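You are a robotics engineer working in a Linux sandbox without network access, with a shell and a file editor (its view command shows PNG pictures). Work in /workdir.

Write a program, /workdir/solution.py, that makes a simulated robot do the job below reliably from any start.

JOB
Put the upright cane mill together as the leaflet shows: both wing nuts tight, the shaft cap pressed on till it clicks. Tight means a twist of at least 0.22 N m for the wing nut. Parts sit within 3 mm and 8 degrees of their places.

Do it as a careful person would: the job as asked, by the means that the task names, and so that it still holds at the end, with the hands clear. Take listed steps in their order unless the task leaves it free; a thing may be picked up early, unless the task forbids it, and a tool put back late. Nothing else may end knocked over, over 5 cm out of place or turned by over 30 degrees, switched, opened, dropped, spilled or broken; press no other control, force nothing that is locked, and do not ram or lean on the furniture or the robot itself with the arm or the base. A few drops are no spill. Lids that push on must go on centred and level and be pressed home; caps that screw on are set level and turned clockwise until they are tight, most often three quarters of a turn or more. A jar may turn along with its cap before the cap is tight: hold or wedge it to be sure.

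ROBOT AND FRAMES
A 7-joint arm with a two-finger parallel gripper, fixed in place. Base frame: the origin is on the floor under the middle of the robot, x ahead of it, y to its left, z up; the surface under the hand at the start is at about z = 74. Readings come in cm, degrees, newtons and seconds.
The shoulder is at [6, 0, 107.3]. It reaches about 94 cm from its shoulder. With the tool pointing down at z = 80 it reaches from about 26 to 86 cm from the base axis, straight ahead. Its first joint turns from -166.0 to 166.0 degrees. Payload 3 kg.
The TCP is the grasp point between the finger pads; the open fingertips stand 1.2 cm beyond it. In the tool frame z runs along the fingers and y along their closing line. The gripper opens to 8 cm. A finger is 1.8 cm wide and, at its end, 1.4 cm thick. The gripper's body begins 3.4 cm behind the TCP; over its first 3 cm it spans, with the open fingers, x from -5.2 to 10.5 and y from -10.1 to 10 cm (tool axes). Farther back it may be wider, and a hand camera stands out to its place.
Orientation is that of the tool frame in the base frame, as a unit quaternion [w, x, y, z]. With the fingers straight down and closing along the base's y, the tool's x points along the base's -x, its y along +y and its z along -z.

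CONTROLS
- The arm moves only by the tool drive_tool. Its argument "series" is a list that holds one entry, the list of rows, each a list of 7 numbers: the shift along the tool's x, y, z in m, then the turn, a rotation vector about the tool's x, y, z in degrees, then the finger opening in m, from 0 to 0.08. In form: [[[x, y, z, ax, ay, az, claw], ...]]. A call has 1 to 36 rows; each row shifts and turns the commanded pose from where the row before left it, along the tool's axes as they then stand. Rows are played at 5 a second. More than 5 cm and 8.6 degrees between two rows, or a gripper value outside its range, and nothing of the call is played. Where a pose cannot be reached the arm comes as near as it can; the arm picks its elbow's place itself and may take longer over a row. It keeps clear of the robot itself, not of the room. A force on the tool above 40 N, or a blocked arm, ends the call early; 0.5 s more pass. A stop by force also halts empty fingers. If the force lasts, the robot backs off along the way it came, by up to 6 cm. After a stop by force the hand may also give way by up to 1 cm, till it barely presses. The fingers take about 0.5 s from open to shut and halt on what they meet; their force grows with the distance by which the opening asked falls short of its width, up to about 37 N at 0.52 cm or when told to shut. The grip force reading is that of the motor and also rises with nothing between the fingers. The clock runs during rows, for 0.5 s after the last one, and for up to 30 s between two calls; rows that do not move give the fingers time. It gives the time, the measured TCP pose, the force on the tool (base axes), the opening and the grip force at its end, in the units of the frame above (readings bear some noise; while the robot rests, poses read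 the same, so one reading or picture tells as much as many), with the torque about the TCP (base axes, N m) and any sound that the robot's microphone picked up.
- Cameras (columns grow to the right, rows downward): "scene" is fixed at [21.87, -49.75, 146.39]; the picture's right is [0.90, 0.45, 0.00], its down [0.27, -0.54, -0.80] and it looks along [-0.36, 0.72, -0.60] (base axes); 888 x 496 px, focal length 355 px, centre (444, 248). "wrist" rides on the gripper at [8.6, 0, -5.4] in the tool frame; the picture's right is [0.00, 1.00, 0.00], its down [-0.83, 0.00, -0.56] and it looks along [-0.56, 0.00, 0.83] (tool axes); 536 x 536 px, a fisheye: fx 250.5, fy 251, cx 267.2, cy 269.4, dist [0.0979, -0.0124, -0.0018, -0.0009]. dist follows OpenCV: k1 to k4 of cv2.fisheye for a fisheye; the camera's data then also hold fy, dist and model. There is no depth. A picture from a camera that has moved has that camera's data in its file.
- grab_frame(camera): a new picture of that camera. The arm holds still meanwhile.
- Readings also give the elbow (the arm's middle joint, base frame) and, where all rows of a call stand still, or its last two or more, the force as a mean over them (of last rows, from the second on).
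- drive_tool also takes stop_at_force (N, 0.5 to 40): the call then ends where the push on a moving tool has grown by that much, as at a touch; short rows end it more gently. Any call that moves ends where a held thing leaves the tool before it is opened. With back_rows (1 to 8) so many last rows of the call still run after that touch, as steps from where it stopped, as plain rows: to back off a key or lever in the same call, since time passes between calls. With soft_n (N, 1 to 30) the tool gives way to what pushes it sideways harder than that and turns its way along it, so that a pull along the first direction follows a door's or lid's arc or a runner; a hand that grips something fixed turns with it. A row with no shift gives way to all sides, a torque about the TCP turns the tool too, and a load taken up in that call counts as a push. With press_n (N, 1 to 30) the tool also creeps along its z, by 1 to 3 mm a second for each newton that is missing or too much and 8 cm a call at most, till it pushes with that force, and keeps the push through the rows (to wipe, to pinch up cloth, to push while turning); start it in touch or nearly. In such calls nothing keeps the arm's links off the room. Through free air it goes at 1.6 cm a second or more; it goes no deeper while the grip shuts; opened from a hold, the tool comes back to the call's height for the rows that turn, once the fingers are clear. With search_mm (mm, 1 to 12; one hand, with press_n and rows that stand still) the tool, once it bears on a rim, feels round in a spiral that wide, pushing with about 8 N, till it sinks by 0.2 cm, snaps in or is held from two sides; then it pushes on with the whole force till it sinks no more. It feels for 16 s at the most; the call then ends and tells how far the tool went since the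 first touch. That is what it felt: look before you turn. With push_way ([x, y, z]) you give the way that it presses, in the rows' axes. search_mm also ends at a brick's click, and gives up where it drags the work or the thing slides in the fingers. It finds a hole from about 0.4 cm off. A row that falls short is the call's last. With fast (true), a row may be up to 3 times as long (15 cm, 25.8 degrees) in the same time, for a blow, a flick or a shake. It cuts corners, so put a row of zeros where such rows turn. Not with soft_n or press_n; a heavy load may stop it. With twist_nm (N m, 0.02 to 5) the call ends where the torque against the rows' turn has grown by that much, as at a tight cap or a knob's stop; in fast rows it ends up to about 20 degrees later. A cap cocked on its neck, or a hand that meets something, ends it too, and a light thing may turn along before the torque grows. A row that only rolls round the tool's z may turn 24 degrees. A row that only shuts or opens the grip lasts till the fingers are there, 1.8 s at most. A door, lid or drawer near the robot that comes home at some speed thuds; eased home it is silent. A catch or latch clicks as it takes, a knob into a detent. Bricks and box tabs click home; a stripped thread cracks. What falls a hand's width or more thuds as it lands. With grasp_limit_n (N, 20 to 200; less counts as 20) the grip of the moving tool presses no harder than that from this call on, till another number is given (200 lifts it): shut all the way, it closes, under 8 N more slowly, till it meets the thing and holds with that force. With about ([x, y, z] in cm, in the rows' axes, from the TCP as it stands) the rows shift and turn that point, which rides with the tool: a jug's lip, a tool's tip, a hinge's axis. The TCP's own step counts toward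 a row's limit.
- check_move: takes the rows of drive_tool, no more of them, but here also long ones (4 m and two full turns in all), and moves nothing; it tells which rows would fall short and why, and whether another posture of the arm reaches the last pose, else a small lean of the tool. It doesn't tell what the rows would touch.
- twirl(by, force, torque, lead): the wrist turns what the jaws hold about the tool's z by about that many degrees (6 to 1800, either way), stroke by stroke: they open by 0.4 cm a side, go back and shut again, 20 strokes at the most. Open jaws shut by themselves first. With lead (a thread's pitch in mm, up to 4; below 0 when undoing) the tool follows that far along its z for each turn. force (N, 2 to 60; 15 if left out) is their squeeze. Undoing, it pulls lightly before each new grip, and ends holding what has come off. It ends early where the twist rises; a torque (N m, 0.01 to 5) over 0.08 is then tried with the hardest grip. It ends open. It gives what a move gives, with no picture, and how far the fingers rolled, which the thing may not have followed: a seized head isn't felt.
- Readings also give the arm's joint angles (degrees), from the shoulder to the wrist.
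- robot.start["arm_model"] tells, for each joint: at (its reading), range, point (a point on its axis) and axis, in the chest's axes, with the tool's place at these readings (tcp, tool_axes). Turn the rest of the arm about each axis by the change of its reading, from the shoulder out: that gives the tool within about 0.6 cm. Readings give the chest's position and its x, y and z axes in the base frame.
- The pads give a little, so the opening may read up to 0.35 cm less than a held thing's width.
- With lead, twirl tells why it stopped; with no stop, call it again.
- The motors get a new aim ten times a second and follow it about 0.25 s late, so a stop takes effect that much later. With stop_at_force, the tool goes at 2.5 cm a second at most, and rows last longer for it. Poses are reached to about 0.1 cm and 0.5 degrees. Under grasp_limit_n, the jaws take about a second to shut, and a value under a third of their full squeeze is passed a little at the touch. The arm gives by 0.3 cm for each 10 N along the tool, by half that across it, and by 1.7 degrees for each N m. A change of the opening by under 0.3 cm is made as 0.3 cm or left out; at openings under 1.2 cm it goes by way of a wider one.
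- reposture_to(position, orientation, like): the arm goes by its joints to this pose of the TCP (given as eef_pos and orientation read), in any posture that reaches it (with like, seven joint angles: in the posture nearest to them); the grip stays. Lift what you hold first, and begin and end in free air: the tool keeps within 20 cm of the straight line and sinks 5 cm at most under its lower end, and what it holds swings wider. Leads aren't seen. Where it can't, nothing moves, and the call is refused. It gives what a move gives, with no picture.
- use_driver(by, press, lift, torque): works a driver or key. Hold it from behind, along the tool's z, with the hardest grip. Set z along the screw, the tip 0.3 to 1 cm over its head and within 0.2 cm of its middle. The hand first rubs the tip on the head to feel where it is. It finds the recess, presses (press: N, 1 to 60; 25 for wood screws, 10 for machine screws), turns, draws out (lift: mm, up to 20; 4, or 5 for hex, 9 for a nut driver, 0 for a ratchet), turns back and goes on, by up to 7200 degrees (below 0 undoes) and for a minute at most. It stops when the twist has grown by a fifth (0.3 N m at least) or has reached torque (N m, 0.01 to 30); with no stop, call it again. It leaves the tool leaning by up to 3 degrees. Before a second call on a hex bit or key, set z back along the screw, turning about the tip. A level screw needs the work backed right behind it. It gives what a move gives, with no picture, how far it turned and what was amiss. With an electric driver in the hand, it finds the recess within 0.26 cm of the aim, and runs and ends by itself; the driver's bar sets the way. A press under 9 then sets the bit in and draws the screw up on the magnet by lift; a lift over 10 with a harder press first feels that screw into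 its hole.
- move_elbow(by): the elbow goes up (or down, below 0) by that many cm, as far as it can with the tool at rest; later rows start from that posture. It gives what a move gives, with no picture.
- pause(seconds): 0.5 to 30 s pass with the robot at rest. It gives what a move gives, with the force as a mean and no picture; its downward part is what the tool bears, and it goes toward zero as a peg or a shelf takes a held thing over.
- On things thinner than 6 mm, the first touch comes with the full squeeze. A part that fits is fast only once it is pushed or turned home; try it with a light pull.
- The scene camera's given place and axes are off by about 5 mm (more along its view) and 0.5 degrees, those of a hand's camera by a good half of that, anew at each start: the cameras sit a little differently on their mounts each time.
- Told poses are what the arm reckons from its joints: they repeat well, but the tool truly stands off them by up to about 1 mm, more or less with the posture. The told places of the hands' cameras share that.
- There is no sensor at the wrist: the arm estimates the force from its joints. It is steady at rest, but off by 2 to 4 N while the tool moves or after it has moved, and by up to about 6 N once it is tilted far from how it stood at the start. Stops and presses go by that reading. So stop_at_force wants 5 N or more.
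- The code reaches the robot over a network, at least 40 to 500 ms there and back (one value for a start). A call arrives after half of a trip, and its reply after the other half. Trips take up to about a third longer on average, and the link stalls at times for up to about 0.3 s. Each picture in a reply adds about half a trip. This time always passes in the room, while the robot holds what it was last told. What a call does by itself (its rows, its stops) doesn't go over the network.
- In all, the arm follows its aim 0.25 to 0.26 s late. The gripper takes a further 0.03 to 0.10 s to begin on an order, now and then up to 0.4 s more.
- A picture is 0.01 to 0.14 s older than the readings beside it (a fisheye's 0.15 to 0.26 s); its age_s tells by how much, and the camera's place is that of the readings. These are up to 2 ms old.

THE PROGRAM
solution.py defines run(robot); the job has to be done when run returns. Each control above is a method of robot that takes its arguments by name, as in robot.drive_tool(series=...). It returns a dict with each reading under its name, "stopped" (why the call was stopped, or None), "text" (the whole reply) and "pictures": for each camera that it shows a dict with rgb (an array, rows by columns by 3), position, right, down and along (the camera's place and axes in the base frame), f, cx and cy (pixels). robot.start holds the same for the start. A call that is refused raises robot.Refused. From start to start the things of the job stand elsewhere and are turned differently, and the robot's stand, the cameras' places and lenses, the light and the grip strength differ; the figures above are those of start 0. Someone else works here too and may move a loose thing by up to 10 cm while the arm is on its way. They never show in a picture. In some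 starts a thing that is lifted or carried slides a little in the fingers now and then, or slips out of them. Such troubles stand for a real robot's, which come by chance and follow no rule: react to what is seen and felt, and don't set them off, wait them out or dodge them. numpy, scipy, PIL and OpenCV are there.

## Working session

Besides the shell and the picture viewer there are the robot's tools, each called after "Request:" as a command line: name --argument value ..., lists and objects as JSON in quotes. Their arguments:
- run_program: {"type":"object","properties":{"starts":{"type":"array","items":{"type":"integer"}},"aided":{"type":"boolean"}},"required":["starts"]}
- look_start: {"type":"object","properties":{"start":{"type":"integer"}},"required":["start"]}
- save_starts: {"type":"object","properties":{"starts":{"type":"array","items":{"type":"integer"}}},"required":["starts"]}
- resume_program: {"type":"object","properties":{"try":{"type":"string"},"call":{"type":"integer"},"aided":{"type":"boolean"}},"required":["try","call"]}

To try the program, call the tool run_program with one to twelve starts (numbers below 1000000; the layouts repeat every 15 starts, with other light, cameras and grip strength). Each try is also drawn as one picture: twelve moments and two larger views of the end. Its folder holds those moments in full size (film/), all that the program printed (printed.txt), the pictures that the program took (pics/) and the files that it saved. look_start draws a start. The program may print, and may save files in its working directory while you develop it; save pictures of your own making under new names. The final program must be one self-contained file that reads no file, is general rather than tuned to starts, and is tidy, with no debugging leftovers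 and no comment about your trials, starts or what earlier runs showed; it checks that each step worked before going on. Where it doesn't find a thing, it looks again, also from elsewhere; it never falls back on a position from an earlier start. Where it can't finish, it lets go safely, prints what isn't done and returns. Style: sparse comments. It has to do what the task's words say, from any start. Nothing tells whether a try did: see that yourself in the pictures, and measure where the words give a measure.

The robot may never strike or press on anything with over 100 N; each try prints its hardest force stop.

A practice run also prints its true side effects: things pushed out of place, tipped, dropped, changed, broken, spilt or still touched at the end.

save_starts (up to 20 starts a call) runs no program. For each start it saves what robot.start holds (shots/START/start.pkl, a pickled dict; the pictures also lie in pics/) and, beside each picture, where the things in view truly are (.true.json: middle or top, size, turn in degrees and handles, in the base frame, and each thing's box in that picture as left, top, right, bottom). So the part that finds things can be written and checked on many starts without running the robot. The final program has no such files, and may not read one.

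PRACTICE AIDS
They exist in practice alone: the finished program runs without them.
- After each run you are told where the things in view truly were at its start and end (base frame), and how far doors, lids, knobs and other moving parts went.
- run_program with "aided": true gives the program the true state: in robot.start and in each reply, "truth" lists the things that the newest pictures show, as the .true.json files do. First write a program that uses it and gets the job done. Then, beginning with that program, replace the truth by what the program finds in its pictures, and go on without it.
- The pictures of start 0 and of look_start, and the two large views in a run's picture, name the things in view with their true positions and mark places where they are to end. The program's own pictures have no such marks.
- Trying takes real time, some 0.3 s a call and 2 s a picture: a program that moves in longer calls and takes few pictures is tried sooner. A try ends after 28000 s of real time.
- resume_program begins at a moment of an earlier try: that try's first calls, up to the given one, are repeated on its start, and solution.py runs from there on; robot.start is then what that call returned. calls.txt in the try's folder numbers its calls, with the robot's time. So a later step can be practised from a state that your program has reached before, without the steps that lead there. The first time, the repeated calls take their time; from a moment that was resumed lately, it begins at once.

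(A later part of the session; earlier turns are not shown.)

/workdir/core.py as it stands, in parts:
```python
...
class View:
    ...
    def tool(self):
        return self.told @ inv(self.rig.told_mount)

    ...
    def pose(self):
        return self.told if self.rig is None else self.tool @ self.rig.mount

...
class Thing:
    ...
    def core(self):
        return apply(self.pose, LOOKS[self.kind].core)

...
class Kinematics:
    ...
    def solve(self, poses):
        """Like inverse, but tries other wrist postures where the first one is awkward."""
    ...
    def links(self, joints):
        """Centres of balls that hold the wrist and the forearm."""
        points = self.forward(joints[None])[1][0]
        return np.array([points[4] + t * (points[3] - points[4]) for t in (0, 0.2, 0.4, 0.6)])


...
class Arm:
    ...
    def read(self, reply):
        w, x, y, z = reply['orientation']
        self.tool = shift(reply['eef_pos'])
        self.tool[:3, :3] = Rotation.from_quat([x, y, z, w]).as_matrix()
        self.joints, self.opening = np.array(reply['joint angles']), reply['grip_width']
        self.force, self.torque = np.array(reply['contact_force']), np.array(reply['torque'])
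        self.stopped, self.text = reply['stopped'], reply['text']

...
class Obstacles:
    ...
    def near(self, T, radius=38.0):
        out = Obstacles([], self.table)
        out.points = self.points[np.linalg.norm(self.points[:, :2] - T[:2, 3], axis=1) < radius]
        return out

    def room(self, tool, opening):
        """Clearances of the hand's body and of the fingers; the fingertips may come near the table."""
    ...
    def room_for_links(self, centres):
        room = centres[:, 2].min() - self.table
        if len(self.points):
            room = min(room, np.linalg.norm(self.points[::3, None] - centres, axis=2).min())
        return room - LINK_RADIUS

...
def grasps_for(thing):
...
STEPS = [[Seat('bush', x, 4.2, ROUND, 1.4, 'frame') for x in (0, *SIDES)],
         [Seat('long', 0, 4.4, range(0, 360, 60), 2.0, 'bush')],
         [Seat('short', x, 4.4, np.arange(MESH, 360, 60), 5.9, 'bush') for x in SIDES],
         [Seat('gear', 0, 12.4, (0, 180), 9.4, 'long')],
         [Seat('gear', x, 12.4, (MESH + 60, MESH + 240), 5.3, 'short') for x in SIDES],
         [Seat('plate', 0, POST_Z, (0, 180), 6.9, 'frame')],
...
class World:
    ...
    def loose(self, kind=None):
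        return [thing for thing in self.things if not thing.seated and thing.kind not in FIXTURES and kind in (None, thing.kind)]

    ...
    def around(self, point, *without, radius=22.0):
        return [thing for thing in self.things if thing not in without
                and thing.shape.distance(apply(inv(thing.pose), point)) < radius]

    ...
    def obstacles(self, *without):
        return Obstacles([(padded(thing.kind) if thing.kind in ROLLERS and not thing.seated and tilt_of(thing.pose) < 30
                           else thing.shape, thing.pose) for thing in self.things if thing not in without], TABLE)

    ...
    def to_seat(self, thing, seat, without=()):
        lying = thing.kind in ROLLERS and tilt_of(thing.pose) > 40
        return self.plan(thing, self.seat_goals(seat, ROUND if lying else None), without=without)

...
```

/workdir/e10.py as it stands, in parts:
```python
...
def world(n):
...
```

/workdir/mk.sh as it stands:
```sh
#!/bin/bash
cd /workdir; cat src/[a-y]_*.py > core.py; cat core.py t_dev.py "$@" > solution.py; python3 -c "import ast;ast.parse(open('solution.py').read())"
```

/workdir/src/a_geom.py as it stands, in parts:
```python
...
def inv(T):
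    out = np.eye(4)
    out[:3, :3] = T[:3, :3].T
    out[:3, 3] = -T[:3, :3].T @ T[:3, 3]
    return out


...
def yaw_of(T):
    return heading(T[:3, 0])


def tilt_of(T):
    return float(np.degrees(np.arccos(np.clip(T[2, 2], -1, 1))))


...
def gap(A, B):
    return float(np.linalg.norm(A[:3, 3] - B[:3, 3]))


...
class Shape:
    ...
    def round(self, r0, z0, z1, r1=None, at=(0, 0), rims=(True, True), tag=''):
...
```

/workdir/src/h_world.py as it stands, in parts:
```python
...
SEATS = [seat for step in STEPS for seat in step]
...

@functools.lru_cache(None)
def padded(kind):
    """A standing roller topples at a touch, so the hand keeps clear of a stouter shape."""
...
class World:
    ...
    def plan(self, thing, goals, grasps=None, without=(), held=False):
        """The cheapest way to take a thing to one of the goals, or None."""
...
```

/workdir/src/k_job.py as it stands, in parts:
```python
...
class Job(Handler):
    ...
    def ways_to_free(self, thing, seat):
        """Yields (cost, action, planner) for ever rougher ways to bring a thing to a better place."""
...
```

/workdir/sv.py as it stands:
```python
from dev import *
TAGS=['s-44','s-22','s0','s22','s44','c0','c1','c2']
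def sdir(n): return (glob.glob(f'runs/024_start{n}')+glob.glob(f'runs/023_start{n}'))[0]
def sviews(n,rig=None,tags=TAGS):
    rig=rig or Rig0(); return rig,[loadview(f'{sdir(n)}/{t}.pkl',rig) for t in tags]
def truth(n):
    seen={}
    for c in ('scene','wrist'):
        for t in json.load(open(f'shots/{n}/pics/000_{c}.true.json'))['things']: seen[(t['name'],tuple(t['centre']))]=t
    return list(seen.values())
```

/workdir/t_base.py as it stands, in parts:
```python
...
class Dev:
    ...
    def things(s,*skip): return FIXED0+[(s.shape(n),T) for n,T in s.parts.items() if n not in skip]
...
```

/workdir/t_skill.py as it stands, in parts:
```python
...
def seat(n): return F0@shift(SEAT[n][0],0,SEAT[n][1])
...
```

```bash
cd /workdir && cat src/k_job.py; cat e10.py
```

```text
# ---------------------------------------------------------------- moving the parts

class Handler(Surveyor):
    """Takes parts up and puts them down."""

    def approach(self, thing, planner):
        """Hovers over a thing until the pictures agree with the plan for it, and gives that plan."""
        arm, world, views = self.arm, self.world, []
        for _ in range(7):
            move = planner()
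            if move is None:
                raise Trouble(f'there is no way to get at the {thing.kind}')
            T = thing.pose @ move.grasp.tool
            hover, joints = self.hover(T, move.from_joints, move.grasp.opening)
            if views and gap(arm.tool, hover) < 1.0 and np.linalg.norm(rotvec(inv(arm.tool) @ hover)) < 8:
                return move, views
            self.travel(hover, joints, move.grasp.opening)
            views = views[-1:] + [arm.look()]
            if not self.keep_track(thing, views):
                views = []
        raise Trouble(f'the {thing.kind} does not hold still in the pictures')

    def hover(self, T, joints, opening):
        """The lowest pose over T that leaves some room."""
        obstacles = self.world.obstacles().near(T)
        rungs = ladder(self.kin, T, joints, T[2, 3] + 19)
        return next((rung for rung in rungs[1:] if min(obstacles.room(rung[0], opening)) > 0.9), rungs[-1])

    def keep_track(self, thing, views):
        """Fits a thing and its neighbours anew; tells whether all were found where they had been."""
        world, before = self.world, thing.pose
        blockers = world.blockers(thing.core, thing)
        share = refit(thing, views, blockers)
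        colour = self.colour_at(thing, views[-1]) or 0.0
        self.note(f'  seen {thing.kind} moved {(thing.pose - before)[:3, 3]} turn {rotvec(thing.pose @ inv(before))} share {share:.2f} colour {colour:.2f}')
        if share + colour < 0.75:
            self.find_again(thing, thing.core)
            return False
        for other in world.around(thing.core, thing):
            if other in world.loose() and self.seems_gone(other, views[-1]):
                self.find_again(other, other.core)
                return False
        return True

    def reach(self, thing, planner):
        """Brings the fingers to a thing in the way that the planner likes best, and gives that plan."""
        arm, world = self.arm, self.world
        move, views = self.approach(thing, planner)
        self.note(f'  plan cost {move.cost:.1f} tilt {180 - tilt_of(thing.pose @ move.grasp.tool):.0f}>{180 - tilt_of(move.goal @ move.grasp.tool):.0f} {move.from_joints.round()}')
        hover, grasp = arm.tool, move.grasp
        T = thing.pose @ grasp.tool
        arm.line(raised(T, max(hover[2, 3] - T[2, 3] - 0.5, 1.2)), 2, claw=grasp.opening)
        self.gently(raised(T, 1.2), rest=1)
        view = arm.look()
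        turning = 0.3 if LOOKS[thing.kind].period and thing.kind not in ROLLERS else 0
        lean = 0 if thing.level else 0.2
        seen, share = fit(thing.shape, thing.pose, views + [view], (0.5, 0.5, lean, lean, lean, turning), (4, 3, 2, 1.5),
                          world.blockers(thing.core, thing), pivot=LOOKS[thing.kind].core)
        self.note(f'  close {(seen - thing.pose)[:3, 3]} {rotvec(seen @ inv(thing.pose))} {share:.2f} view {getattr(view, "n", 0)}')
        if self.seems_gone(thing, view):
            raise Trouble(f'the {thing.kind} is no longer there')
        thing.pose = seen
        arm.settle(raised(seen @ grasp.tool, 1.2), 0.05)
        self.gently(raised(seen @ grasp.tool, 0 if grasp.width else 0.2))
        return move

    def pick(self, thing, planner):
        arm, move = self.arm, self.reach(thing, planner)
        grasp = move.grasp
        arm.grip(0)
        off = inv(arm.tool) @ thing.pose @ grasp.tool
        self.note(f'  grip {arm.opening} for {grasp.width:.2f} off {off[:3, 3]}')
        if not grasp.width - grasp.slack <= arm.opening <= grasp.width + 0.35:
            arm.grip(grasp.opening)
            raise Trouble(f'the fingers missed the {thing.kind}')
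        self.grip = shift(0, -off[1, 3], 0) @ inv(arm.tool) @ thing.pose
        self.held, self.width = thing, arm.opening
        thing.seated = False
        arm.line(raised(arm.tool, 2.5), 1.5, stop_at_force=25)
        self.check_hold()
        return move

    def drag(self, thing, planner):
        arm, move = self.arm, self.reach(thing, planner)
        way = (move.goal - thing.pose)[:3, 3]
        count = int(np.linalg.norm(way) / 0.5)
        pressing = dict(press_n=20 if thing.kind == 'plate' else 9, push_way=self.downward())
        arm.play([arm.tool] * 6, **pressing)
        self.note(f'  pressed {arm.tool[:3, 3]} F {arm.force} way {way}')
        arm.play([shift(way * (k + 1) / count) @ arm.tool for k in range(count)], **pressing)
        self.note(f'  dragged {arm.tool[:3, 3]} F {arm.force} {arm.stopped}')
        self.rise(4)
        self.find_again(thing, thing.core + way / 2)

    def downward(self):
        return [float(x) for x in -self.arm.tool[2, :3]]

    def descend(self, T, force, **options):
        """Goes down to a pose; a stop by force counts as a touch only if it comes again at once."""
        for _ in range(4):
            before = self.arm.tool
            if self.arm.line(T, stop_at_force=force, **options) or before[2, 3] - self.arm.tool[2, 3] < 0.12:
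                break
            self.check_hold()

    def gently(self, T, **options):
        self.descend(T, 9, stride=1.5, **options)
        if self.arm.tool[2, 3] - T[2, 3] > 0.3:
            raise Trouble('the hand met something on its way down')

    def rise(self, height):
        arm = self.arm
        arm.follow([T for T, _ in ladder(self.kin, arm.tool, arm.joints, arm.tool[2, 3] + height + 2.9)], stride=2.0)

    def check_hold(self):
        if self.held:
            self.held.pose = self.arm.tool @ self.grip
            if self.arm.opening < 0.5 * self.width:
                raise Lost(f'the {self.held.kind} slipped out')

    def weigh_up(self, view):
        """Measures how the held thing sits in the fingers; tells whether it has slid."""
        thing, tool = self.held, view.tool
        blockers = self.world.blockers(tool[:3, 3], thing)
        options = dict(blockers=blockers, axes=tool, pivot=inv(self.grip)[:3, 3])
        freedom = (0.4, 0.1, 0.2, 0.05, 0.5, 0.3 if LOOKS[thing.kind].period else 0.02)
        T, share = fit(thing.shape, tool @ self.grip, [view], freedom, **options)
        slid = align(thing.shape, tool @ self.grip, [view], (0.35, 0.03, 0.35, 1, 10, 2), **options)
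        slid, other = fit(thing.shape, slid, [view], freedom, (3, 2, 1.5), **options)
        grip = inv(tool) @ (slid if other > share + 0.06 else T)
        change = grip @ inv(self.grip)
        self.note(f'  in hand {change[:3, 3]} {rotvec(change)} {share:.2f}/{other:.2f} w {self.arm.opening} view {getattr(view, "n", 0)}')
        self.grip = grip
        return np.linalg.norm(change[:3, 3]) > 0.3 or np.linalg.norm(rotvec(change)) > 4

    def carry(self, move, height):
        """Brings the held thing to that height over a goal; gives the plan as it then stands and a picture."""
        arm, thing = self.arm, self.held
        for _ in range(4):
            T = raised(move.goal, height) @ inv(self.grip)
            if gap(arm.tool, T) < 3 and np.linalg.norm(rotvec(inv(arm.tool) @ T)) < 15:
                arm.line(T, 1.5, rest=1)
            else:
                self.travel(T, move.to_joints)
            self.check_hold()
            view = arm.look()
            if not self.weigh_up(view):
                return move, view
            grasp = move.grasp._replace(tool=inv(self.grip))
            goals = [(T, cost + np.linalg.norm(rotvec(inv(T) @ move.goal)) / 20) for T, cost in move.goals]
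            move = self.world.plan(thing, goals, [grasp], held=True)
            if move is None:
                break
        raise Trouble(f'the {thing.kind} has slid too far in the fingers')

    def lower(self, goal, force=8, extra=0.1):
        """Lowers the held thing to a pose or till it meets something, and tells how high over the pose it is."""
        self.descend(raised(goal, -extra) @ inv(self.grip), force, stride=0.6)
        self.check_hold()
        self.note(f'  lowered {(self.held.pose - goal)[:3, 3]} F {self.arm.force} {(self.arm.stopped or "")[:60]}')
        return self.held.pose[2, 3] - goal[2, 3]

    def release(self):
        arm, thing = self.arm, self.held
        arm.grip(min(8.0, self.width + RELEASE + 0.1))
        self.held = None
        self.rise(max(apply(thing.pose, thing.shape.points)[:, 2].max() + 2 - arm.tool[2, 3], 3))

    def put_down(self, move):
        thing, rough = self.held, move.grasp.slack > 0.5
        if rough:
            self.travel(raised(move.goal, 2.0) @ inv(self.grip), move.to_joints)
        else:
            move, _ = self.carry(move, 2.0)
        self.lower(move.goal, 7, 0.1)
        thing.pose = shift(*(thing.pose - move.goal)[:2, 3], 0) @ move.goal
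        self.release()
        if rough:
            self.find_again(thing, thing.core)


class Job(Handler):
    def aim(self, seat, goal, view):
        """The goal as this picture shows it, going by the part that takes the held one or else by the frame."""
        world = self.world
        bases = [thing for thing in world.things if thing.kind == seat.base and thing.seated]
        for base in sorted(bases, key=lambda thing: gap(thing.pose, goal))[:1] + world.things[:1]:
            blockers = world.blockers(goal[:3, 3], base, self.held) + [(self.held.shape, view.tool @ self.grip)]
            local = apply(inv(base.pose), goal[:3, 3])
            T, share = fit(base.shape, base.pose, [view], (0.3, 0.3, 0.08, 0, 0, 0.03), (4, 3, 2, 1.5), blockers, pivot=local)
            if share > 0.2:
                spot = apply(T, [np.copysign(seat.x, local[0]) if base.kind in ('frame', 'plate') else 0, 0, 0])
                self.note(f'  aim {base.kind} {(spot - goal[:3, 3])[:2]} dz {T[2, 3] - base.pose[2, 3]:.2f} share {share:.2f}')
                return shift(*(spot - goal[:3, 3])[:2], 0) @ goal
        return goal

    def feel_in(self, force):
        arm = self.arm
        arm.play([arm.tool] * 2, press_n=force, search_mm=4, push_way=self.downward())
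        self.note('  felt: ' + ' | '.join(line for line in arm.text.split('\n') if 'search' in line or 'touch' in line)[:300])
        self.check_hold()

    def insert(self, move, seat):
        arm, thing = self.arm, self.held
        force = 15 if seat.kind in ('crank', 'cap') else 8
        for attempt, wiggle in enumerate((0, 0, 9, -9, 20, -20, 30)):
            move, view = self.carry(move, seat.entry + 1.5)
            goal = self.aim(seat, move.goal, view)
            if seat.kind in ('gear', 'crank'):
                goal = goal @ rz(wiggle)
            elif attempt > 3:
                break
            arm.line(raised(goal, seat.entry + 0.3) @ inv(self.grip), 1)
            arm.settle(raised(goal, seat.entry + 0.3) @ inv(self.grip))
            left = self.lower(goal, force)
            for _ in range(2):
                if left > SEATED:
                    self.note(f'  stuck view {getattr(arm.look(), "n", 0)}')
                    self.feel_in(force)
                    goal = shift(*(thing.pose - goal)[:2, 3], 0) @ goal
                    before, left = left, self.lower(goal, force)
                    if left > before - 0.15:
                        break
            if left <= SEATED:
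                thing.pose = goal
                return
            arm.line(raised(arm.tool, max(seat.entry + 1.0 - left, 0.5)), 1.5, stop_at_force=25)
            self.check_hold()
        raise Trouble(f'the {seat.kind} does not go in')

    def confirm(self, thing, seat):
        """Looks at a part that has just been let go on its seat."""
        view, blockers = self.arm.look(), self.world.blockers(thing.core, thing)
        turning = 0.3 if LOOKS[thing.kind].period else 0
        T, share = fit(thing.shape, thing.pose, [view], (0.2, 0.2, 0.03, 0, 0, turning), (3, 2, 1.5), blockers)
        high, other = fit(thing.shape, thing.pose, [view], (0.05, 0.05, 1, 0, 0, turning), (8, 5, 3, 2, 1.5), blockers)
        self.note(f'  confirm {(T - thing.pose)[:3, 3]} {wrap(yaw_of(T) - yaw_of(thing.pose)):.1f} {share:.2f} dz {high[2, 3] - thing.pose[2, 3]:.2f} {other:.2f} view {getattr(view, "n", 0)}')
        thing.pose, thing.seated = T, True

    def ways_to_free(self, thing, seat):
        """Yields (cost, action, planner) for ever rougher ways to bring a thing to a better place."""
        for penalty, action, planner in ((1.5, self.fetch, lambda: self.world.fetcher(thing, seat)),
                                         (5.0, self.drag, lambda: self.world.dragger(thing))):
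            if action == self.fetch or thing.kind not in ROLLERS + ('crank',):
                planner = planner()
                move = planner()
                if move:
                    yield penalty + move.cost, action, planner

    def fetch(self, thing, planner):
        self.put_down(self.pick(thing, planner))

    def mount(self, thing, planner, seat):
        hexagon_known = thing.kind not in ROLLERS or tilt_of(thing.pose) < 40
        self.insert(self.pick(thing, planner), seat)
        self.release()
        self.confirm(thing, seat)
        if not hexagon_known or thing.kind in ROLLERS and self.width > (1.7 if thing.kind == 'short' else 1.2):
            thing.seated = False

    def next_action(self, seat):
        """The (cost, thing, action, planner) that brings a seat nearest to being filled, or None."""
        world, options = self.world, []
        things = world.loose(seat.kind)
        things = [thing for thing in things if gap(thing.pose, world.seat_goals(seat)[0][0]) < 1] or things
        for thing in things:
            planner = functools.partial(world.to_seat, thing, seat)
            move = planner()
            if move:
                options.append((move.cost - self.near_mill(thing) + 2 * thing.failures, thing, functools.partial(self.mount, seat=seat), planner))
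        for thing in things:
            if min((option[0] for option in options), default=np.inf) > 5:
                options += [(cost + thing.failures, thing, *way) for cost, *way in self.ways_to_free(thing, seat)]
        for thing in things if not options else ():
            for other in world.around(thing.core, thing, radius=16):
                if other in world.loose() and world.to_seat(thing, seat, (other,)):
                    last = [later for later in SEATS if later.kind == other.kind][-1]
                    options += [(cost, other, *way) for cost, *way in self.ways_to_free(other, last)]
        return min(options, key=lambda option: option[0], default=None)

    def near_mill(self, thing):
        return thing.kind not in ROLLERS and FRAME.distance(apply(inv(self.world.frame), thing.core)) < 12

    def attempt(self, thing, action, planner):
        self.note(f'{getattr(action, "func", action).__name__} {thing.kind} from {thing.core.round(1)}')
        try:
            action(thing, planner)
        except Trouble as trouble:
            self.note(f'TROUBLE {trouble} | {self.arm.stopped}')
            thing.failures += 1
            self.recover(thing)

    def fill(self, seat):
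        world = self.world
        for _ in range(10):
            if world.seated_in(seat):
                return
            if not world.loose(seat.kind):
                self.find_again(Thing(seat.kind, world.frame), world.frame[:3, 3])
            option = self.next_action(seat)
            if option is None:
                raise Trouble(f'no {seat.kind} can be reached')
            self.attempt(*option[1:])
        raise Trouble(f'a {seat.kind} could not be put in')

    def make_room(self):
        """Moves aside the parts that the hand could not get at once the mill stands taller."""
        world = self.world
        for thing in filter(self.near_mill, world.loose()):
            seat = [seat for seat in SEATS if seat.kind == thing.kind][-1]
            for _ in range(3):
                cost = world.onward_cost(thing, thing.pose, seat)
                way = min(self.ways_to_free(thing, seat), key=lambda way: way[0], default=None) if cost > 5 else None
                if way is None or way[0] > cost:
                    break
                self.attempt(thing, *way[1:])

    def recover(self, thing):
        arm, world = self.arm, self.world
        if self.held and arm.opening < 0.5 * self.width:
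            self.held = None
            self.note(f'  lost view {getattr(arm.look(), "n", 0)}')
            self.find_again(thing, arm.tool[:3, 3])
        elif self.held:
            grasp, tilt = Grasp(inv(self.grip), self.width, self.width + RELEASE, 0), LOOKS[thing.kind].tilts[0][0]
            goals = [(T @ tipped(thing, tilt), cost) for T, cost in world.spare_places(thing, tilt, 3)]
            move = world.plan(thing, goals, [grasp], held=True)
            if move is None:
                raise Trouble(f'there is no place to put the {thing.kind} down')
            self.put_down(move)
        else:
            self.rise(6)

    def tighten(self, nut):
        """Turns a wing nut by its body, half a turn at a time."""
        arm, world = self.arm, self.world
        stud = nut.pose[:3, 3] * [1, 1, 0] + UP * TABLE
        poses = np.array([shift(stud) @ rz(yaw_of(nut.pose) + turn) @ shift(0, 0, NUT_GRIP) @ TOOL_DOWN for turn in (0, 180)])
        joints, _ = self.kin.solve(poses)
        k = np.argmin(np.abs(joints[:, 6] + 90))
        self.travel(raised(poses[k], 4), joints[k], 5.4)
        view = arm.look()
        before = nut.pose
        nut.pose, share = fit(nut.shape, nut.pose, [view], (0.2, 0.2, 0.1, 0, 0, 1), blockers=world.blockers(nut.core, nut))
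        self.note(f'  nut {(nut.pose - before)[:3, 3]} {wrap(yaw_of(nut.pose) - yaw_of(before)):.1f} {share:.2f} j7 {arm.joints[6]} view {getattr(view, "n", 0)}')
        T = shift(*nut.pose[:2, 3], TABLE + NUT_GRIP) @ rz(yaw_of(nut.pose) + 180 * k) @ TOOL_DOWN
        arm.settle(raised(T, 2.5))
        self.gently(T)
        turned = 0.0
        for _ in range(20):
            arm.settle(T)
            arm.grip(0)
            start, twist = arm.tool, arm.torque[2]
            done = arm.roll(max(45 - arm.joints[6], 30), twist_nm=0.6)
            angle = -wrap(yaw_of(arm.tool) - yaw_of(start) + 150) + 150
            turned += angle
            self.note(f'  stroke {angle:.0f} sum {turned:.0f} w {arm.opening} M {arm.torque} was {twist} F {arm.force} {(arm.stopped or "")[:70]}')
            if not done and arm.torque[2] - twist > 0.3:
                arm.roll(12)
                self.note(f'  tight M {arm.torque} w {arm.opening}')
                if arm.torque[2] - twist > 0.6:
                    break
                angle += 12
            arm.grip(5.4)
            if arm.joints[6] > 0:
                arm.roll(-180)
            T = shift(*T[:2, 3], T[2, 3] - 0.125 * angle / 360) @ rz(yaw_of(arm.tool) + 180) @ TOOL_DOWN
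        else:
            raise Trouble('a wing nut does not get tight')
        nut.pose = shift(*nut.pose[:2, 3], TABLE + 16.2) @ rz(yaw_of(arm.tool))
        arm.grip(5.4)
        arm.line(raised(arm.tool, 5), 2, rest=1)
        self.confirm(nut, None)

    def assemble(self):
        for seat in SEATS:
            if seat.kind in ('long', 'plate') or seat == STEPS[3][0]:
                self.make_room()
            self.fill(seat)
            if seat.kind == 'nut' and self.world.seated_in(seat).pose[2, 3] > TABLE + 16.3:
                self.tighten(self.world.seated_in(seat))


SEATED, NUT_GRIP = 0.22, 18.6
from sv import *
import sys,time
def world(n):
    w=World(Kinematics(load(f'shots/{n}/start.pkl'))); found,mount,out=load(f'v/found{n}.pkl')
    w.things=[Thing(k,T) for k,T in found]
    az=heading(w.frame[:3,3]-[6,0,0]); xs,ys=np.arange(-75,75,CELL),np.arange(18,98,CELL)
    w.cells=apply(shift(6,0,74)@rz(az-90),np.stack(np.broadcast_arrays(xs[None],ys[:,None],0.),-1))
    w.on_table=Solid(np.vstack([out-UP*9,out+UP*9])).distance(w.cells)<0
    nuts=[t for t in truth(n) if 'nut' in t['name']]
    for t,u in zip(w.loose('nut'),nuts): t.pose=shift(*u['centre'][:2],74)@rz(u['yaw'])@resting('nut',117)
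    for t in w.loose('cap'): t.pose=shift(*t.core[:2],74)
    if n in (3,13,14):
        from e12 import rworld,rviews
        d=glob.glob(f'runs/02[56]_start{n}')[0]; _,w2,rig,W=rworld(d); vs=rviews(d,rig); t=w2.loose('long')[0]
        for doubt in (.8,.4): refit(t,best_views(vs,t.core,w2.shapes(t),7),w2.shapes(t),doubt)
        w.loose('long')[0].pose=t.pose
    return w
class Sim(Job):
    def __init__(s,w): s.world,s.kin,s.log=w,w.kin,[]
    def attempt(s,thing,action,planner):
        name=getattr(action,'func',action).__name__; m=planner(); A=thing.pose@m.grasp.tool; B=m.goal@m.grasp.tool
        if name!='mount' or m.cost>3.5 or tilt_of(thing.pose)>5 and thing.kind!='nut':
            s.log.append('%s %s %.1f(%.0f>%.0f%s)'%(name[0].upper(),thing.kind,m.cost,180-tilt_of(A),180-tilt_of(B),' pinch' if m.grasp.slack>.5 else ''))
        thing.seated=name=='mount' and not(thing.kind in ROLLERS and tilt_of(thing.pose)>40); thing.pose=m.goal
    def tighten(s,n): pass
if __name__=='__main__':
  for n in map(int,sys.argv[1:]):
    s=Sim(world(n)); t0=time.time()
    try: s.assemble()
    except Trouble as e: s.log.append('FAIL '+str(e))
    print(n,'t%.0f'%(time.time()-t0),' | '.join(s.log),flush=True)
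```

```bash
cd /workdir && cat sv.py rv.py res.py e12.py; ls runs | tail -20; ls shots; ls shots/2 shots/2/pics 2>/dev/null
```

```text
from dev import *
TAGS=['s-44','s-22','s0','s22','s44','c0','c1','c2']
def sdir(n): return (glob.glob(f'runs/024_start{n}')+glob.glob(f'runs/023_start{n}'))[0]
def sviews(n,rig=None,tags=TAGS):
    rig=rig or Rig0(); return rig,[loadview(f'{sdir(n)}/{t}.pkl',rig) for t in tags]
def truth(n):
    seen={}
    for c in ('scene','wrist'):
        for t in json.load(open(f'shots/{n}/pics/000_{c}.true.json'))['things']: seen[(t['name'],tuple(t['centre']))]=t
    return list(seen.values())
from sv import *
def rdir(run,start): return glob.glob(f'runs/{run:03d}_start{start}')[0]
class Shot:
    """A logged picture with the world as it then stood."""
    def __init__(s,d,n):
        s.p=p=load(f'{d}/v{n:03d}.pkl'); W=load(f'{d}/world.pkl') if glob.glob(f'{d}/world.pkl') else None
        s.rig=Rig0(); s.rig.mount,s.rig.told_mount=(W['mount'],W['told_mount']) if W else (p['mount'],p['told_mount'])
        s.view=View(p,s.rig,p['grip']); s.view.n=n
        s.kin=Kinematics(load('shots/0/start.pkl'))
        s.world=w=World(s.kin)
        if W: s.kin.__dict__.update(W['kin']); w.cells,w.on_table=W['cells'].astype(float),W['on_table']; s.tone=W['tone']
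        for k,T,sc,seated in p['things']:
            t=Thing(k,T,sc); t.seated=seated; w.things.append(t)
        s.held=p['held'] and w.things[p['held'][0]]; s.grip=p['held'] and p['held'][1]; s.joints=p['joints']
        if s.held: s.held.pose=s.view.tool@s.grip
    def job(s):
        j=Job.__new__(Job); j.world,j.kin,j.tone,j.held,j.grip=s.world,s.kin,s.tone,s.held or None,s.grip; j.note=print; return j
    def image(s,size=420,half=None,kinds=None,centre=None,g=.8):
        items=[(t.shape,t.pose) for t in s.world.things if kinds is None or t.kind in kinds]
        im=overlay(s.view,items,size,centre=((268,268) if half is None else (267,330)) if centre is None else centre,half=half or 268,g=g)
        cv2.putText(im,'v%d'%s.view.n,(4,16),0,.5,(255,255,0),1); return im
def sheet(d,ns,cols=3,**k): save('v/a.png',[Shot(d,n).image(**k) for n in ns],cols)
"""res.py run start view [extra.py]: builds solution.py to resume from that picture."""
import sys,pickle,base64,zlib,glob,subprocess,numpy as np
run,start,n=map(int,sys.argv[1:4]); d=glob.glob(f'runs/{run:03d}_start{start}')[0]
p=pickle.load(open(f'{d}/v{n:03d}.pkl','rb')); W=pickle.load(open(f'{d}/world.pkl','rb'))
S={k:W[k] for k in ('kin','mount','told_mount','tone','bearing','on_table')}; S['things']=p['things']; S['held']=p['held']; S['last']=None
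F=np.linalg.inv(p['things'][0][1])
for i,(k,T,sc,seated) in enumerate(p['things']):
    L=F@T
    if i and not seated and abs(L[1,3])<1 and abs(L[0,3])<12 and L[2,3]>4 and not p['held']: S['last']=i
open('/tmp/state.py','w').write("STATE = '%s'\n"%base64.b64encode(zlib.compress(pickle.dumps(S))).decode())
subprocess.run(['./mk.sh','/tmp/state.py',*sys.argv[4:]])
lines=[l.split() for l in open(f'{d}/calls.txt') if 'grab_frame' in l]
total=len(glob.glob(f'{d}/v*.pkl'))
print('try',d.split('/')[1],'call',lines[n-1-total][0],'last',S['last'])
from sv import *
from e6 import K, versus
def rworld(d):
    W=load(f'{d}/world.pkl'); n=int(d.split('start')[1].split('/')[0])
    w=World(Kinematics(load(f'shots/{n%15}/start.pkl'))); w.things=[]
    for k,T,s,seated in W['things']:
        t=Thing(k,T,s); t.seated=seated; w.things.append(t)
    w.cells,w.on_table=W['cells'].astype(float),W['on_table']
    rig=Rig0(); rig.mount,rig.told_mount=W['mount'],W['told_mount']
    return n,w,rig,W
def rviews(d,rig): 
    vs=[loadview(f,rig) for f in sorted(glob.glob(f'{d}/v*.pkl'))]
    for i,v in enumerate(vs): v.n=i+1
    return vs
if __name__=='__main__':
  for d in sorted(glob.glob('runs/025*')+glob.glob('runs/026*')):
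    n,w,rig,W=rworld(d)
    print(n,len(glob.glob(d+'/v*.pkl')),[l.strip() for l in open(d+'/log.txt') if l.startswith('extra')])
    for t in w.things:
        s=versus(n,t.kind,t.pose) if t.kind in [k[0] for k in K.values()] else ''
        if s and (float(s.split('err ')[1].split()[0])>0.25 or 'BAD' in s) or not t.sure: print('   ',t.kind,t.core.round(1),'%.2f'%t.score,s)
024_start10
024_start11
024_start12
024_start13
024_start14
024_start3
024_start8
024_start9
025_start13
025_start3
026_start10
026_start14
026_start2
026_start7
026_start8
027_start15
027_start20
027_start24
027_start26
028_start24
0
1
10
11
12
13
14
2
3
4
5
6
7
8
9
shots/2:
pics
start.pkl

shots/2/pics:
000_scene.json
000_scene.png
000_scene.true.json
000_wrist.json
000_wrist.png
000_wrist.true.json
```

```bash
cd /workdir && cat > e18.py <<'EOF'
from e10 import *
import time
w=world(2)
for t in w.things: print(t.kind,t.core.round(1),round(yaw_of(t.pose)),round(tilt_of(t.pose)), t.pose[:3,2].round(2))
print(w.kin.shoulder)
L=w.loose('long')[0]; seat=STEPS[1][0]
t0=time.time()
print('direct',w.to_seat(L,seat))
for o in w.around(L.core,L,radius=20):
    m=w.to_seat(L,seat,(o,))
    print(o.kind,o.core.round(1),m and m.cost)
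gs=grasps_for(L)
T=np.array([L.pose@g.tool for g in gs]); ok=T[:,2,2]<-0.5
j,s=w.kin.solve(T[ok]); print(ok.sum(), np.isfinite(s).sum())
ob=w.obstacles(L)
for g,Ti,si in zip([g for g,o in zip(gs,ok) if o],T[ok],s):
    if np.isfinite(si): print(inv(L.pose)[:3,:3]@Ti[:3,2], (g.tool[:3,3]).round(1), g.opening, round(180-tilt_of(Ti)), round(si,1), np.round(ob.near(Ti).room(Ti,g.opening),2))
EOF
python3 e18.py
```

```text
frame [ 60.8 -33.8  77. ] -135 0 [0. 0. 1.]
leaflet [ 76.9 -58.4  79. ] -140 0 [0. 0. 1.]
rack [78.4 -7.2 76.6] -136 0 [0. 0. 1.]
crank [75.3 -1.9 79.5] -136 0 [0. 0. 1.]
plate [ 40.3 -27.1  74.7] 50 0 [0. 0. 1.]
gear [ 40.6 -42.2  75.1] -167 0 [0. 0. 1.]
gear [ 69.  -40.5  75.1] -111 0 [0. 0. 1.]
gear [ 35.8 -61.7  75.1] -178 0 [0. 0. 1.]
bush [ 34.7 -49.   75.3] 3 0 [0. 0. 1.]
bush [ 55.  -24.2  75.3] 45 0 [0. 0. 1.]
bush [ 23.3 -52.4  75.3] 3 0 [0. 0. 1.]
bush [ 52.2 -52.1  75.3] -32 0 [0. 0. 1.]
bush [ 38.9 -74.3  75.3] 59 0 [0. 0. 1.]
bush [ 15.1 -55.6  75.3] -14 0 [0. 0. 1.]
cap [ 28.4 -38.9  75. ] 0 0 [0. 0. 1.]
short [ 86.2 -26.9  78.9] 172 0 [0. 0. 1.]
short [63.8 -0.4 78.9] 25 0 [0. 0. 1.]
long [ 79.  -29.3  76.4] 16 90 [ 0.28 -0.96  0.  ]
nut [ 53.6 -59.1  74.7] -137 117 [-0.61  0.65 -0.45]
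nut [ 50.5 -70.1  74.7] -138 117 [-0.6   0.66 -0.45]
[  6.02   0.03 107.3 ]
direct None
frame [ 60.8 -33.8  77. ] None
leaflet [ 76.9 -58.4  79. ] None
rack [78.4 -7.2 76.6] None
gear [ 69.  -40.5  75.1] None
short [ 86.2 -26.9  78.9] None
short [63.8 -0.4 78.9] None
156 88
[-0.    -0.995 -0.105] [0.  0.3 5. ] 7.5 6 2.0 [-2.34 -0.45]
[-0.    -0.995 -0.105] [0.  0.3 5. ] 7.5 6 2.0 [-2.34 -0.45]
[-0. -1. -0.] [0.  0.3 5. ] 7.5 0 0.0 [-2.45 -0.45]
[-0. -1. -0.] [0.  0.3 5. ] 7.5 0 0.0 [-2.45 -0.45]
[-0.    -0.995  0.105] [0.  0.3 5. ] 7.5 6 0.0 [-2.35 -0.45]
[-0.    -0.995  0.105] [0.  0.3 5. ] 7.5 6 0.0 [-2.35 -0.45]
[-0.    -0.978  0.208] [0.  0.3 4.9] 7.5 12 0.0 [-2.36 -0.45]
[-0.    -0.978  0.208] [0.  0.3 4.9] 7.5 12 0.0 [-2.36 -0.45]
[-0.    -0.951  0.309] [0.  0.3 4.9] 7.5 18 0.0 [-1.93 -0.45]
[-0.    -0.951  0.309] [0.  0.3 4.9] 7.5 18 0.0 [-2.35 -0.45]
[-0.    -0.914  0.407] [0.  0.3 4.9] 7.5 24 0.0 [-2.29 -0.49]
[-0.    -0.914  0.407] [0.  0.3 4.9] 7.5 24 0.0 [-2.48 -0.49]
[-0.    -0.866  0.5  ] [0.  0.3 4.8] 7.5 30 0.0 [-2.35 -0.63]
[-0.    -0.866  0.5  ] [0.  0.3 4.8] 7.5 30 0.0 [-2.43 -0.63]
[-0.    -0.809  0.588] [0.  0.2 4.8] 7.5 36 0.0 [-2.25 -0.63]
[-0.    -0.809  0.588] [0.  0.2 4.8] 7.5 36 0.0 [-2.48 -0.63]
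[-0.    -0.995 -0.105] [0.  0.3 5. ] 6.0 6 2.0 [-2.34 -0.52]
[-0.    -0.995 -0.105] [0.  0.3 5. ] 6.0 6 2.0 [-2.34 -0.52]
[-0. -1. -0.] [0.  0.3 5. ] 6.0 0 0.0 [-2.45 -0.48]
[-0. -1. -0.] [0.  0.3 5. ] 6.0 0 0.0 [-2.45 -0.48]
[-0.    -0.995  0.105] [0.  0.3 5. ] 6.0 6 0.0 [-2.35 -0.54]
[-0.    -0.995  0.105] [0.  0.3 5. ] 6.0 6 0.0 [-2.35 -0.54]
[-0.    -0.978  0.208] [0.  0.3 4.9] 6.0 12 0.0 [-2.36 -0.61]
[-0.    -0.978  0.208] [0.  0.3 4.9] 6.0 12 0.0 [-2.36 -0.61]
[-0.    -0.951  0.309] [0.  0.3 4.9] 6.0 18 0.0 [-1.93 -0.71]
[-0.    -0.951  0.309] [0.  0.3 4.9] 6.0 18 0.0 [-2.35 -0.71]
[-0.    -0.914  0.407] [0.  0.3 4.9] 6.0 24 0.0 [-2.29 -0.72]
[-0.    -0.914  0.407] [0.  0.3 4.9] 6.0 24 0.0 [-2.48 -0.72]
[-0.    -0.866  0.5  ] [0.  0.3 4.8] 6.0 30 0.0 [-2.35 -0.69]
[-0.    -0.866  0.5  ] [0.  0.3 4.8] 6.0 30 0.0 [-2.43 -0.69]
[-0.    -0.809  0.588] [0.  0.2 4.8] 6.0 36 0.0 [-2.25 -0.56]
[-0.    -0.809  0.588] [0.  0.2 4.8] 6.0 36 0.0 [-2.48 -0.56]
[-0. -1. -0.] [0.  0.3 5.8] 7.5 0 0.1 [-2.36 -0.46]
[-0. -1. -0.] [0.  0.3 5.8] 7.5 0 0.1 [-2.36 -0.46]
[-0.    -0.995  0.105] [0.  0.3 5.8] 7.5 6 0.0 [-2.4  -0.46]
[-0.    -0.995  0.105] [0.  0.3 5.8] 7.5 6 0.0 [-2.4  -0.46]
[-0.    -0.978  0.208] [0.  0.3 5.7] 7.5 12 0.0 [-2.41 -0.42]
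[-0.    -0.978  0.208] [0.  0.3 5.7] 7.5 12 0.0 [-2.41 -0.42]
[-0.    -0.951  0.309] [0.  0.3 5.7] 7.5 18 0.0 [-2.36 -0.4 ]
[-0.    -0.951  0.309] [0.  0.3 5.7] 7.5 18 0.0 [-2.36 -0.4 ]
[-0.    -0.914  0.407] [0.  0.3 5.7] 7.5 24 0.0 [-2.3 -0.4]
[-0.    -0.914  0.407] [0.  0.3 5.7] 7.5 24 0.0 [-2.3 -0.4]
[-0.    -0.866  0.5  ] [0.  0.3 5.6] 7.5 30 0.0 [-2.35 -0.41]
[-0.    -0.866  0.5  ] [0.  0.3 5.6] 7.5 30 0.0 [-2.35 -0.41]
[-0.    -0.809  0.588] [0.  0.2 5.6] 7.5 36 0.0 [-2.28 -0.41]
[-0.    -0.809  0.588] [0.  0.2 5.6] 7.5 36 0.0 [-2.28 -0.41]
[-0. -1. -0.] [0.  0.3 5.8] 6.0 0 0.1 [-2.36 -0.63]
[-0. -1. -0.] [0.  0.3 5.8] 6.0 0 0.1 [-2.36 -0.63]
[-0.    -0.995  0.105] [0.  0.3 5.8] 6.0 6 0.0 [-2.4  -0.57]
[-0.    -0.995  0.105] [0.  0.3 5.8] 6.0 6 0.0 [-2.4  -0.57]
[-0.    -0.978  0.208] [0.  0.3 5.7] 6.0 12 0.0 [-2.41 -0.53]
[-0.    -0.978  0.208] [0.  0.3 5.7] 6.0 12 0.0 [-2.41 -0.53]
[-0.    -0.951  0.309] [0.  0.3 5.7] 6.0 18 0.0 [-2.36 -0.6 ]
[-0.    -0.951  0.309] [0.  0.3 5.7] 6.0 18 0.0 [-2.36 -0.6 ]
[-0.    -0.914  0.407] [0.  0.3 5.7] 6.0 24 0.0 [-2.3  -0.67]
[-0.    -0.914  0.407] [0.  0.3 5.7] 6.0 24 0.0 [-2.3  -0.67]
[-0.    -0.866  0.5  ] [0.  0.3 5.6] 6.0 30 0.0 [-2.35 -0.7 ]
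[-0.    -0.866  0.5  ] [0.  0.3 5.6] 6.0 30 0.0 [-2.35 -0.7 ]
[-0.    -0.809  0.588] [0.  0.2 5.6] 6.0 36 0.0 [-2.28 -0.69]
[-0.    -0.809  0.588] [0.  0.2 5.6] 6.0 36 0.0 [-2.28 -0.69]
[-0. -1. -0.] [0.  0.3 6.6] 7.5 0 0.7 [-1.65 -0.48]
[-0. -1. -0.] [0.  0.3 6.6] 7.5 0 0.7 [-1.65 -0.48]
[-0.    -0.995  0.105] [0.  0.3 6.6] 7.5 6 0.0 [-2.4  -0.49]
[-0.    -0.995  0.105] [0.  0.3 6.6] 7.5 6 0.0 [-2.4  -0.49]
[-0.    -0.978  0.208] [0.  0.3 6.5] 7.5 12 0.0 [-2.38 -0.46]
[-0.    -0.978  0.208] [0.  0.3 6.5] 7.5 12 0.0 [-2.38 -0.46]
[-0.    -0.951  0.309] [0.  0.3 6.5] 7.5 18 0.0 [-2.42 -0.46]
[-0.    -0.951  0.309] [0.  0.3 6.5] 7.5 18 0.0 [-2.42 -0.46]
[-0.    -0.914  0.407] [0.  0.3 6.5] 7.5 24 0.0 [-2.4  -0.39]
[-0.    -0.914  0.407] [0.  0.3 6.5] 7.5 24 0.0 [-2.42 -0.39]
[-0.    -0.866  0.5  ] [0.  0.3 6.4] 7.5 30 0.0 [-2.4  -0.31]
[-0.    -0.866  0.5  ] [0.  0.3 6.4] 7.5 30 0.0 [-2.49 -0.31]
[-0.    -0.809  0.588] [0.  0.2 6.4] 7.5 36 0.0 [-2.4  -0.32]
[-0.    -0.809  0.588] [0.  0.2 6.4] 7.5 36 0.0 [-2.43 -0.32]
[-0. -1. -0.] [0.  0.3 6.6] 6.0 0 0.7 [-1.65 -0.51]
[-0. -1. -0.] [0.  0.3 6.6] 6.0 0 0.7 [-1.65 -0.51]
[-0.    -0.995  0.105] [0.  0.3 6.6] 6.0 6 0.0 [-2.4  -0.63]
[-0.    -0.995  0.105] [0.  0.3 6.6] 6.0 6 0.0 [-2.4  -0.63]
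[-0.    -0.978  0.208] [0.  0.3 6.5] 6.0 12 0.0 [-2.38 -0.63]
[-0.    -0.978  0.208] [0.  0.3 6.5] 6.0 12 0.0 [-2.38 -0.63]
[-0.    -0.951  0.309] [0.  0.3 6.5] 6.0 18 0.0 [-2.42 -0.75]
[-0.    -0.951  0.309] [0.  0.3 6.5] 6.0 18 0.0 [-2.42 -0.75]
[-0.    -0.914  0.407] [0.  0.3 6.5] 6.0 24 0.0 [-2.4  -0.74]
[-0.    -0.914  0.407] [0.  0.3 6.5] 6.0 24 0.0 [-2.42 -0.74]
[-0.    -0.866  0.5  ] [0.  0.3 6.4] 6.0 30 0.0 [-2.4  -0.66]
[-0.    -0.866  0.5  ] [0.  0.3 6.4] 6.0 30 0.0 [-2.49 -0.66]
[-0.    -0.809  0.588] [0.  0.2 6.4] 6.0 36 0.0 [-2.4  -0.55]
[-0.    -0.809  0.588] [0.  0.2 6.4] 6.0 36 0.0 [-2.43 -0.55]
```

View /workdir/shots/2/pics/000_scene.png

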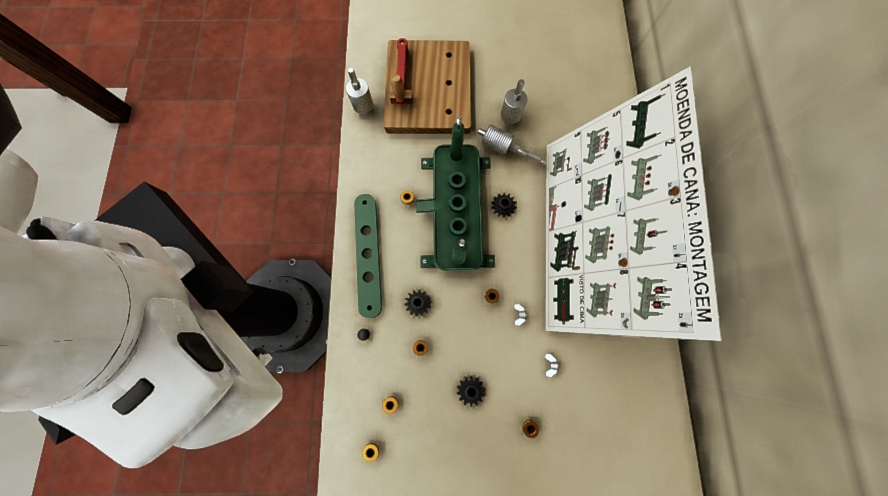

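```bash
cd /workdir && python3 - <<'EOF'
import re
p='src/k_job.py'; s=open(p).read()
old=s[s.index("        for thing in things if not options else ():"):s.index("        return min(options, key=lambda option: option[0], default=None)")]
new='''        for thing in things if not options else ():
            for other in set(world.around(thing.core, thing, radius=14)) & set(world.loose()):
                doubt = 0 if world.plan(thing, [(thing.pose, 0.0)], without=(other,)) else 10
                options += [(cost + doubt, other, *way) for cost, *way in self.ways_to_free(other, last_seat(other))]
'''
s=s.replace(old,new)
s=s.replace("            seat = [seat for seat in SEATS if seat.kind == thing.kind][-1]\n","            seat = last_seat(thing)\n")
open(p,'w').write(s)
p='src/h_world.py'; s=open(p).read()
s=s.replace('''@functools.lru_cache(None)
def padded(kind):''','''def last_seat(thing):
    return [seat for seat in SEATS if seat.kind == thing.kind][-1]


@functools.lru_cache(None)
def padded(kind):''')
open(p,'w').write(s)
EOF
./mk.sh; python3 e10.py 2
```

```text
2 t59 F gear 1.6(0>0) | F nut 3.4(0>0) | F short 2.8(20>20) | FAIL no long can be reached
```

```bash
cd /workdir && cat > e18.py <<'EOF'
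from e10 import *
import time
w=world(2)
L=w.loose('long')[0]; seat=STEPS[1][0]
S=min(w.loose('short'),key=lambda t:gap(t.pose,L.pose)); w.things.remove(S)
gs=grasps_for(L)
T=np.array([L.pose@g.tool for g in gs]); ok=T[:,2,2]<-0.5
j,s=w.kin.solve(T[ok]); print(ok.sum(), np.isfinite(s).sum())
obs=[(o,Obstacles([(o.shape,o.pose)],-np.inf)) for o in w.around(L.core,L,radius=25)]
for g,Ti,si,ji in list(zip([g for g,o in zip(gs,ok) if o],T[ok],s,j)):
    if g.opening==6 and abs(g.tool[2,3]-5.7)<.3: print((inv(L.pose)[:3,:3]@Ti[:3,2]).round(2), (inv(L.pose)[:3,:3]@Ti[:3,0]).round(2), round(180-tilt_of(Ti)), round(si,1), [(o.kind,np.round(min(ob.room(Ti,g.opening)),1),np.round(ob.room_for_links(w.kin.links(ji)),1)) for o,ob in obs if min(ob.room(Ti,g.opening))<1 or ob.room_for_links(w.kin.links(ji))<1])
EOF
python3 e18.py
```

```text
156 88
[-0.   -0.81 -0.59] [ 0.    0.59 -0.81] 36 inf [('frame', np.float64(0.4), np.float64(-7.3))]
[-0.   -0.81 -0.59] [-0.   -0.59  0.81] 36 inf [('frame', np.float64(0.4), np.float64(-7.3)), ('leaflet', np.float64(0.1), np.float64(14.6))]
[-0.   -0.87 -0.5 ] [ 0.    0.5  -0.87] 30 inf [('frame', np.float64(0.5), np.float64(-6.5))]
[-0.   -0.87 -0.5 ] [-0.   -0.5   0.87] 30 inf [('frame', np.float64(0.5), np.float64(-6.5)), ('leaflet', np.float64(0.4), np.float64(14.2))]
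[-0.   -0.91 -0.41] [ 0.    0.41 -0.91] 24 inf [('frame', np.float64(0.6), np.float64(-6.2))]
[-0.   -0.91 -0.41] [-0.   -0.41  0.91] 24 inf [('frame', np.float64(0.6), np.float64(-6.2)), ('leaflet', np.float64(0.8), np.float64(14.5))]
[-0.   -0.95 -0.31] [ 0.    0.31 -0.95] 18 inf [('frame', np.float64(0.5), np.float64(-6.0))]
[-0.   -0.95 -0.31] [-0.   -0.31  0.95] 18 inf [('frame', np.float64(0.5), np.float64(-6.0))]
[-0.   -0.98 -0.21] [ 0.    0.21 -0.98] 12 inf [('frame', np.float64(0.5), np.float64(-5.1))]
[-0.   -0.98 -0.21] [-0.   -0.21  0.98] 12 inf [('frame', np.float64(0.5), np.float64(-5.1))]
[-0.   -0.99 -0.1 ] [ 0.    0.1  -0.99] 6 inf [('frame', np.float64(0.4), np.float64(-3.0))]
[-0.   -0.99 -0.1 ] [-0.   -0.1   0.99] 6 inf [('frame', np.float64(0.4), np.float64(-2.9))]
[-0. -1. -0.] [ 0.  0. -1.] 0 0.1 [('frame', np.float64(0.3), np.float64(-1.9))]
[-0. -1. -0.] [-0. -0.  1.] 0 0.1 [('frame', np.float64(0.3), np.float64(-1.9))]
[-0.   -0.99  0.1 ] [-0.   -0.1  -0.99] 6 0.0 [('frame', np.float64(0.4), np.float64(-2.8))]
[-0.   -0.99  0.1 ] [0.   0.1  0.99] 6 0.0 [('frame', np.float64(0.4), np.float64(-2.9))]
[-0.   -0.98  0.21] [-0.   -0.21 -0.98] 12 0.0 [('frame', np.float64(-0.8), np.float64(-3.5))]
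[-0.   -0.98  0.21] [0.   0.21 0.98] 12 0.0 [('frame', np.float64(-0.8), np.float64(-3.5))]
[-0.   -0.95  0.31] [-0.   -0.31 -0.95] 18 0.0 [('frame', np.float64(-1.9), np.float64(-3.7))]
[-0.   -0.95  0.31] [0.   0.31 0.95] 18 0.0 [('frame', np.float64(-1.9), np.float64(-3.7))]
[-0.   -0.91  0.41] [-0.   -0.41 -0.91] 24 0.0 [('frame', np.float64(-2.3), np.float64(-3.6)), ('rack', np.float64(0.7), np.float64(11.4))]
[-0.   -0.91  0.41] [0.   0.41 0.91] 24 0.0 [('frame', np.float64(-2.3), np.float64(-3.6))]
[-0.   -0.87  0.5 ] [-0.   -0.5  -0.87] 30 0.0 [('frame', np.float64(-2.4), np.float64(-3.4)), ('rack', np.float64(-0.2), np.float64(10.8))]
[-0.   -0.87  0.5 ] [0.   0.5  0.87] 30 0.0 [('frame', np.float64(-2.4), np.float64(-3.4))]
[-0.   -0.81  0.59] [-0.   -0.59 -0.81] 36 0.0 [('frame', np.float64(-2.3), np.float64(-3.0)), ('rack', np.float64(-0.8), np.float64(10.3))]
[-0.   -0.81  0.59] [0.   0.59 0.81] 36 0.0 [('frame', np.float64(-2.3), np.float64(-3.0))]
```

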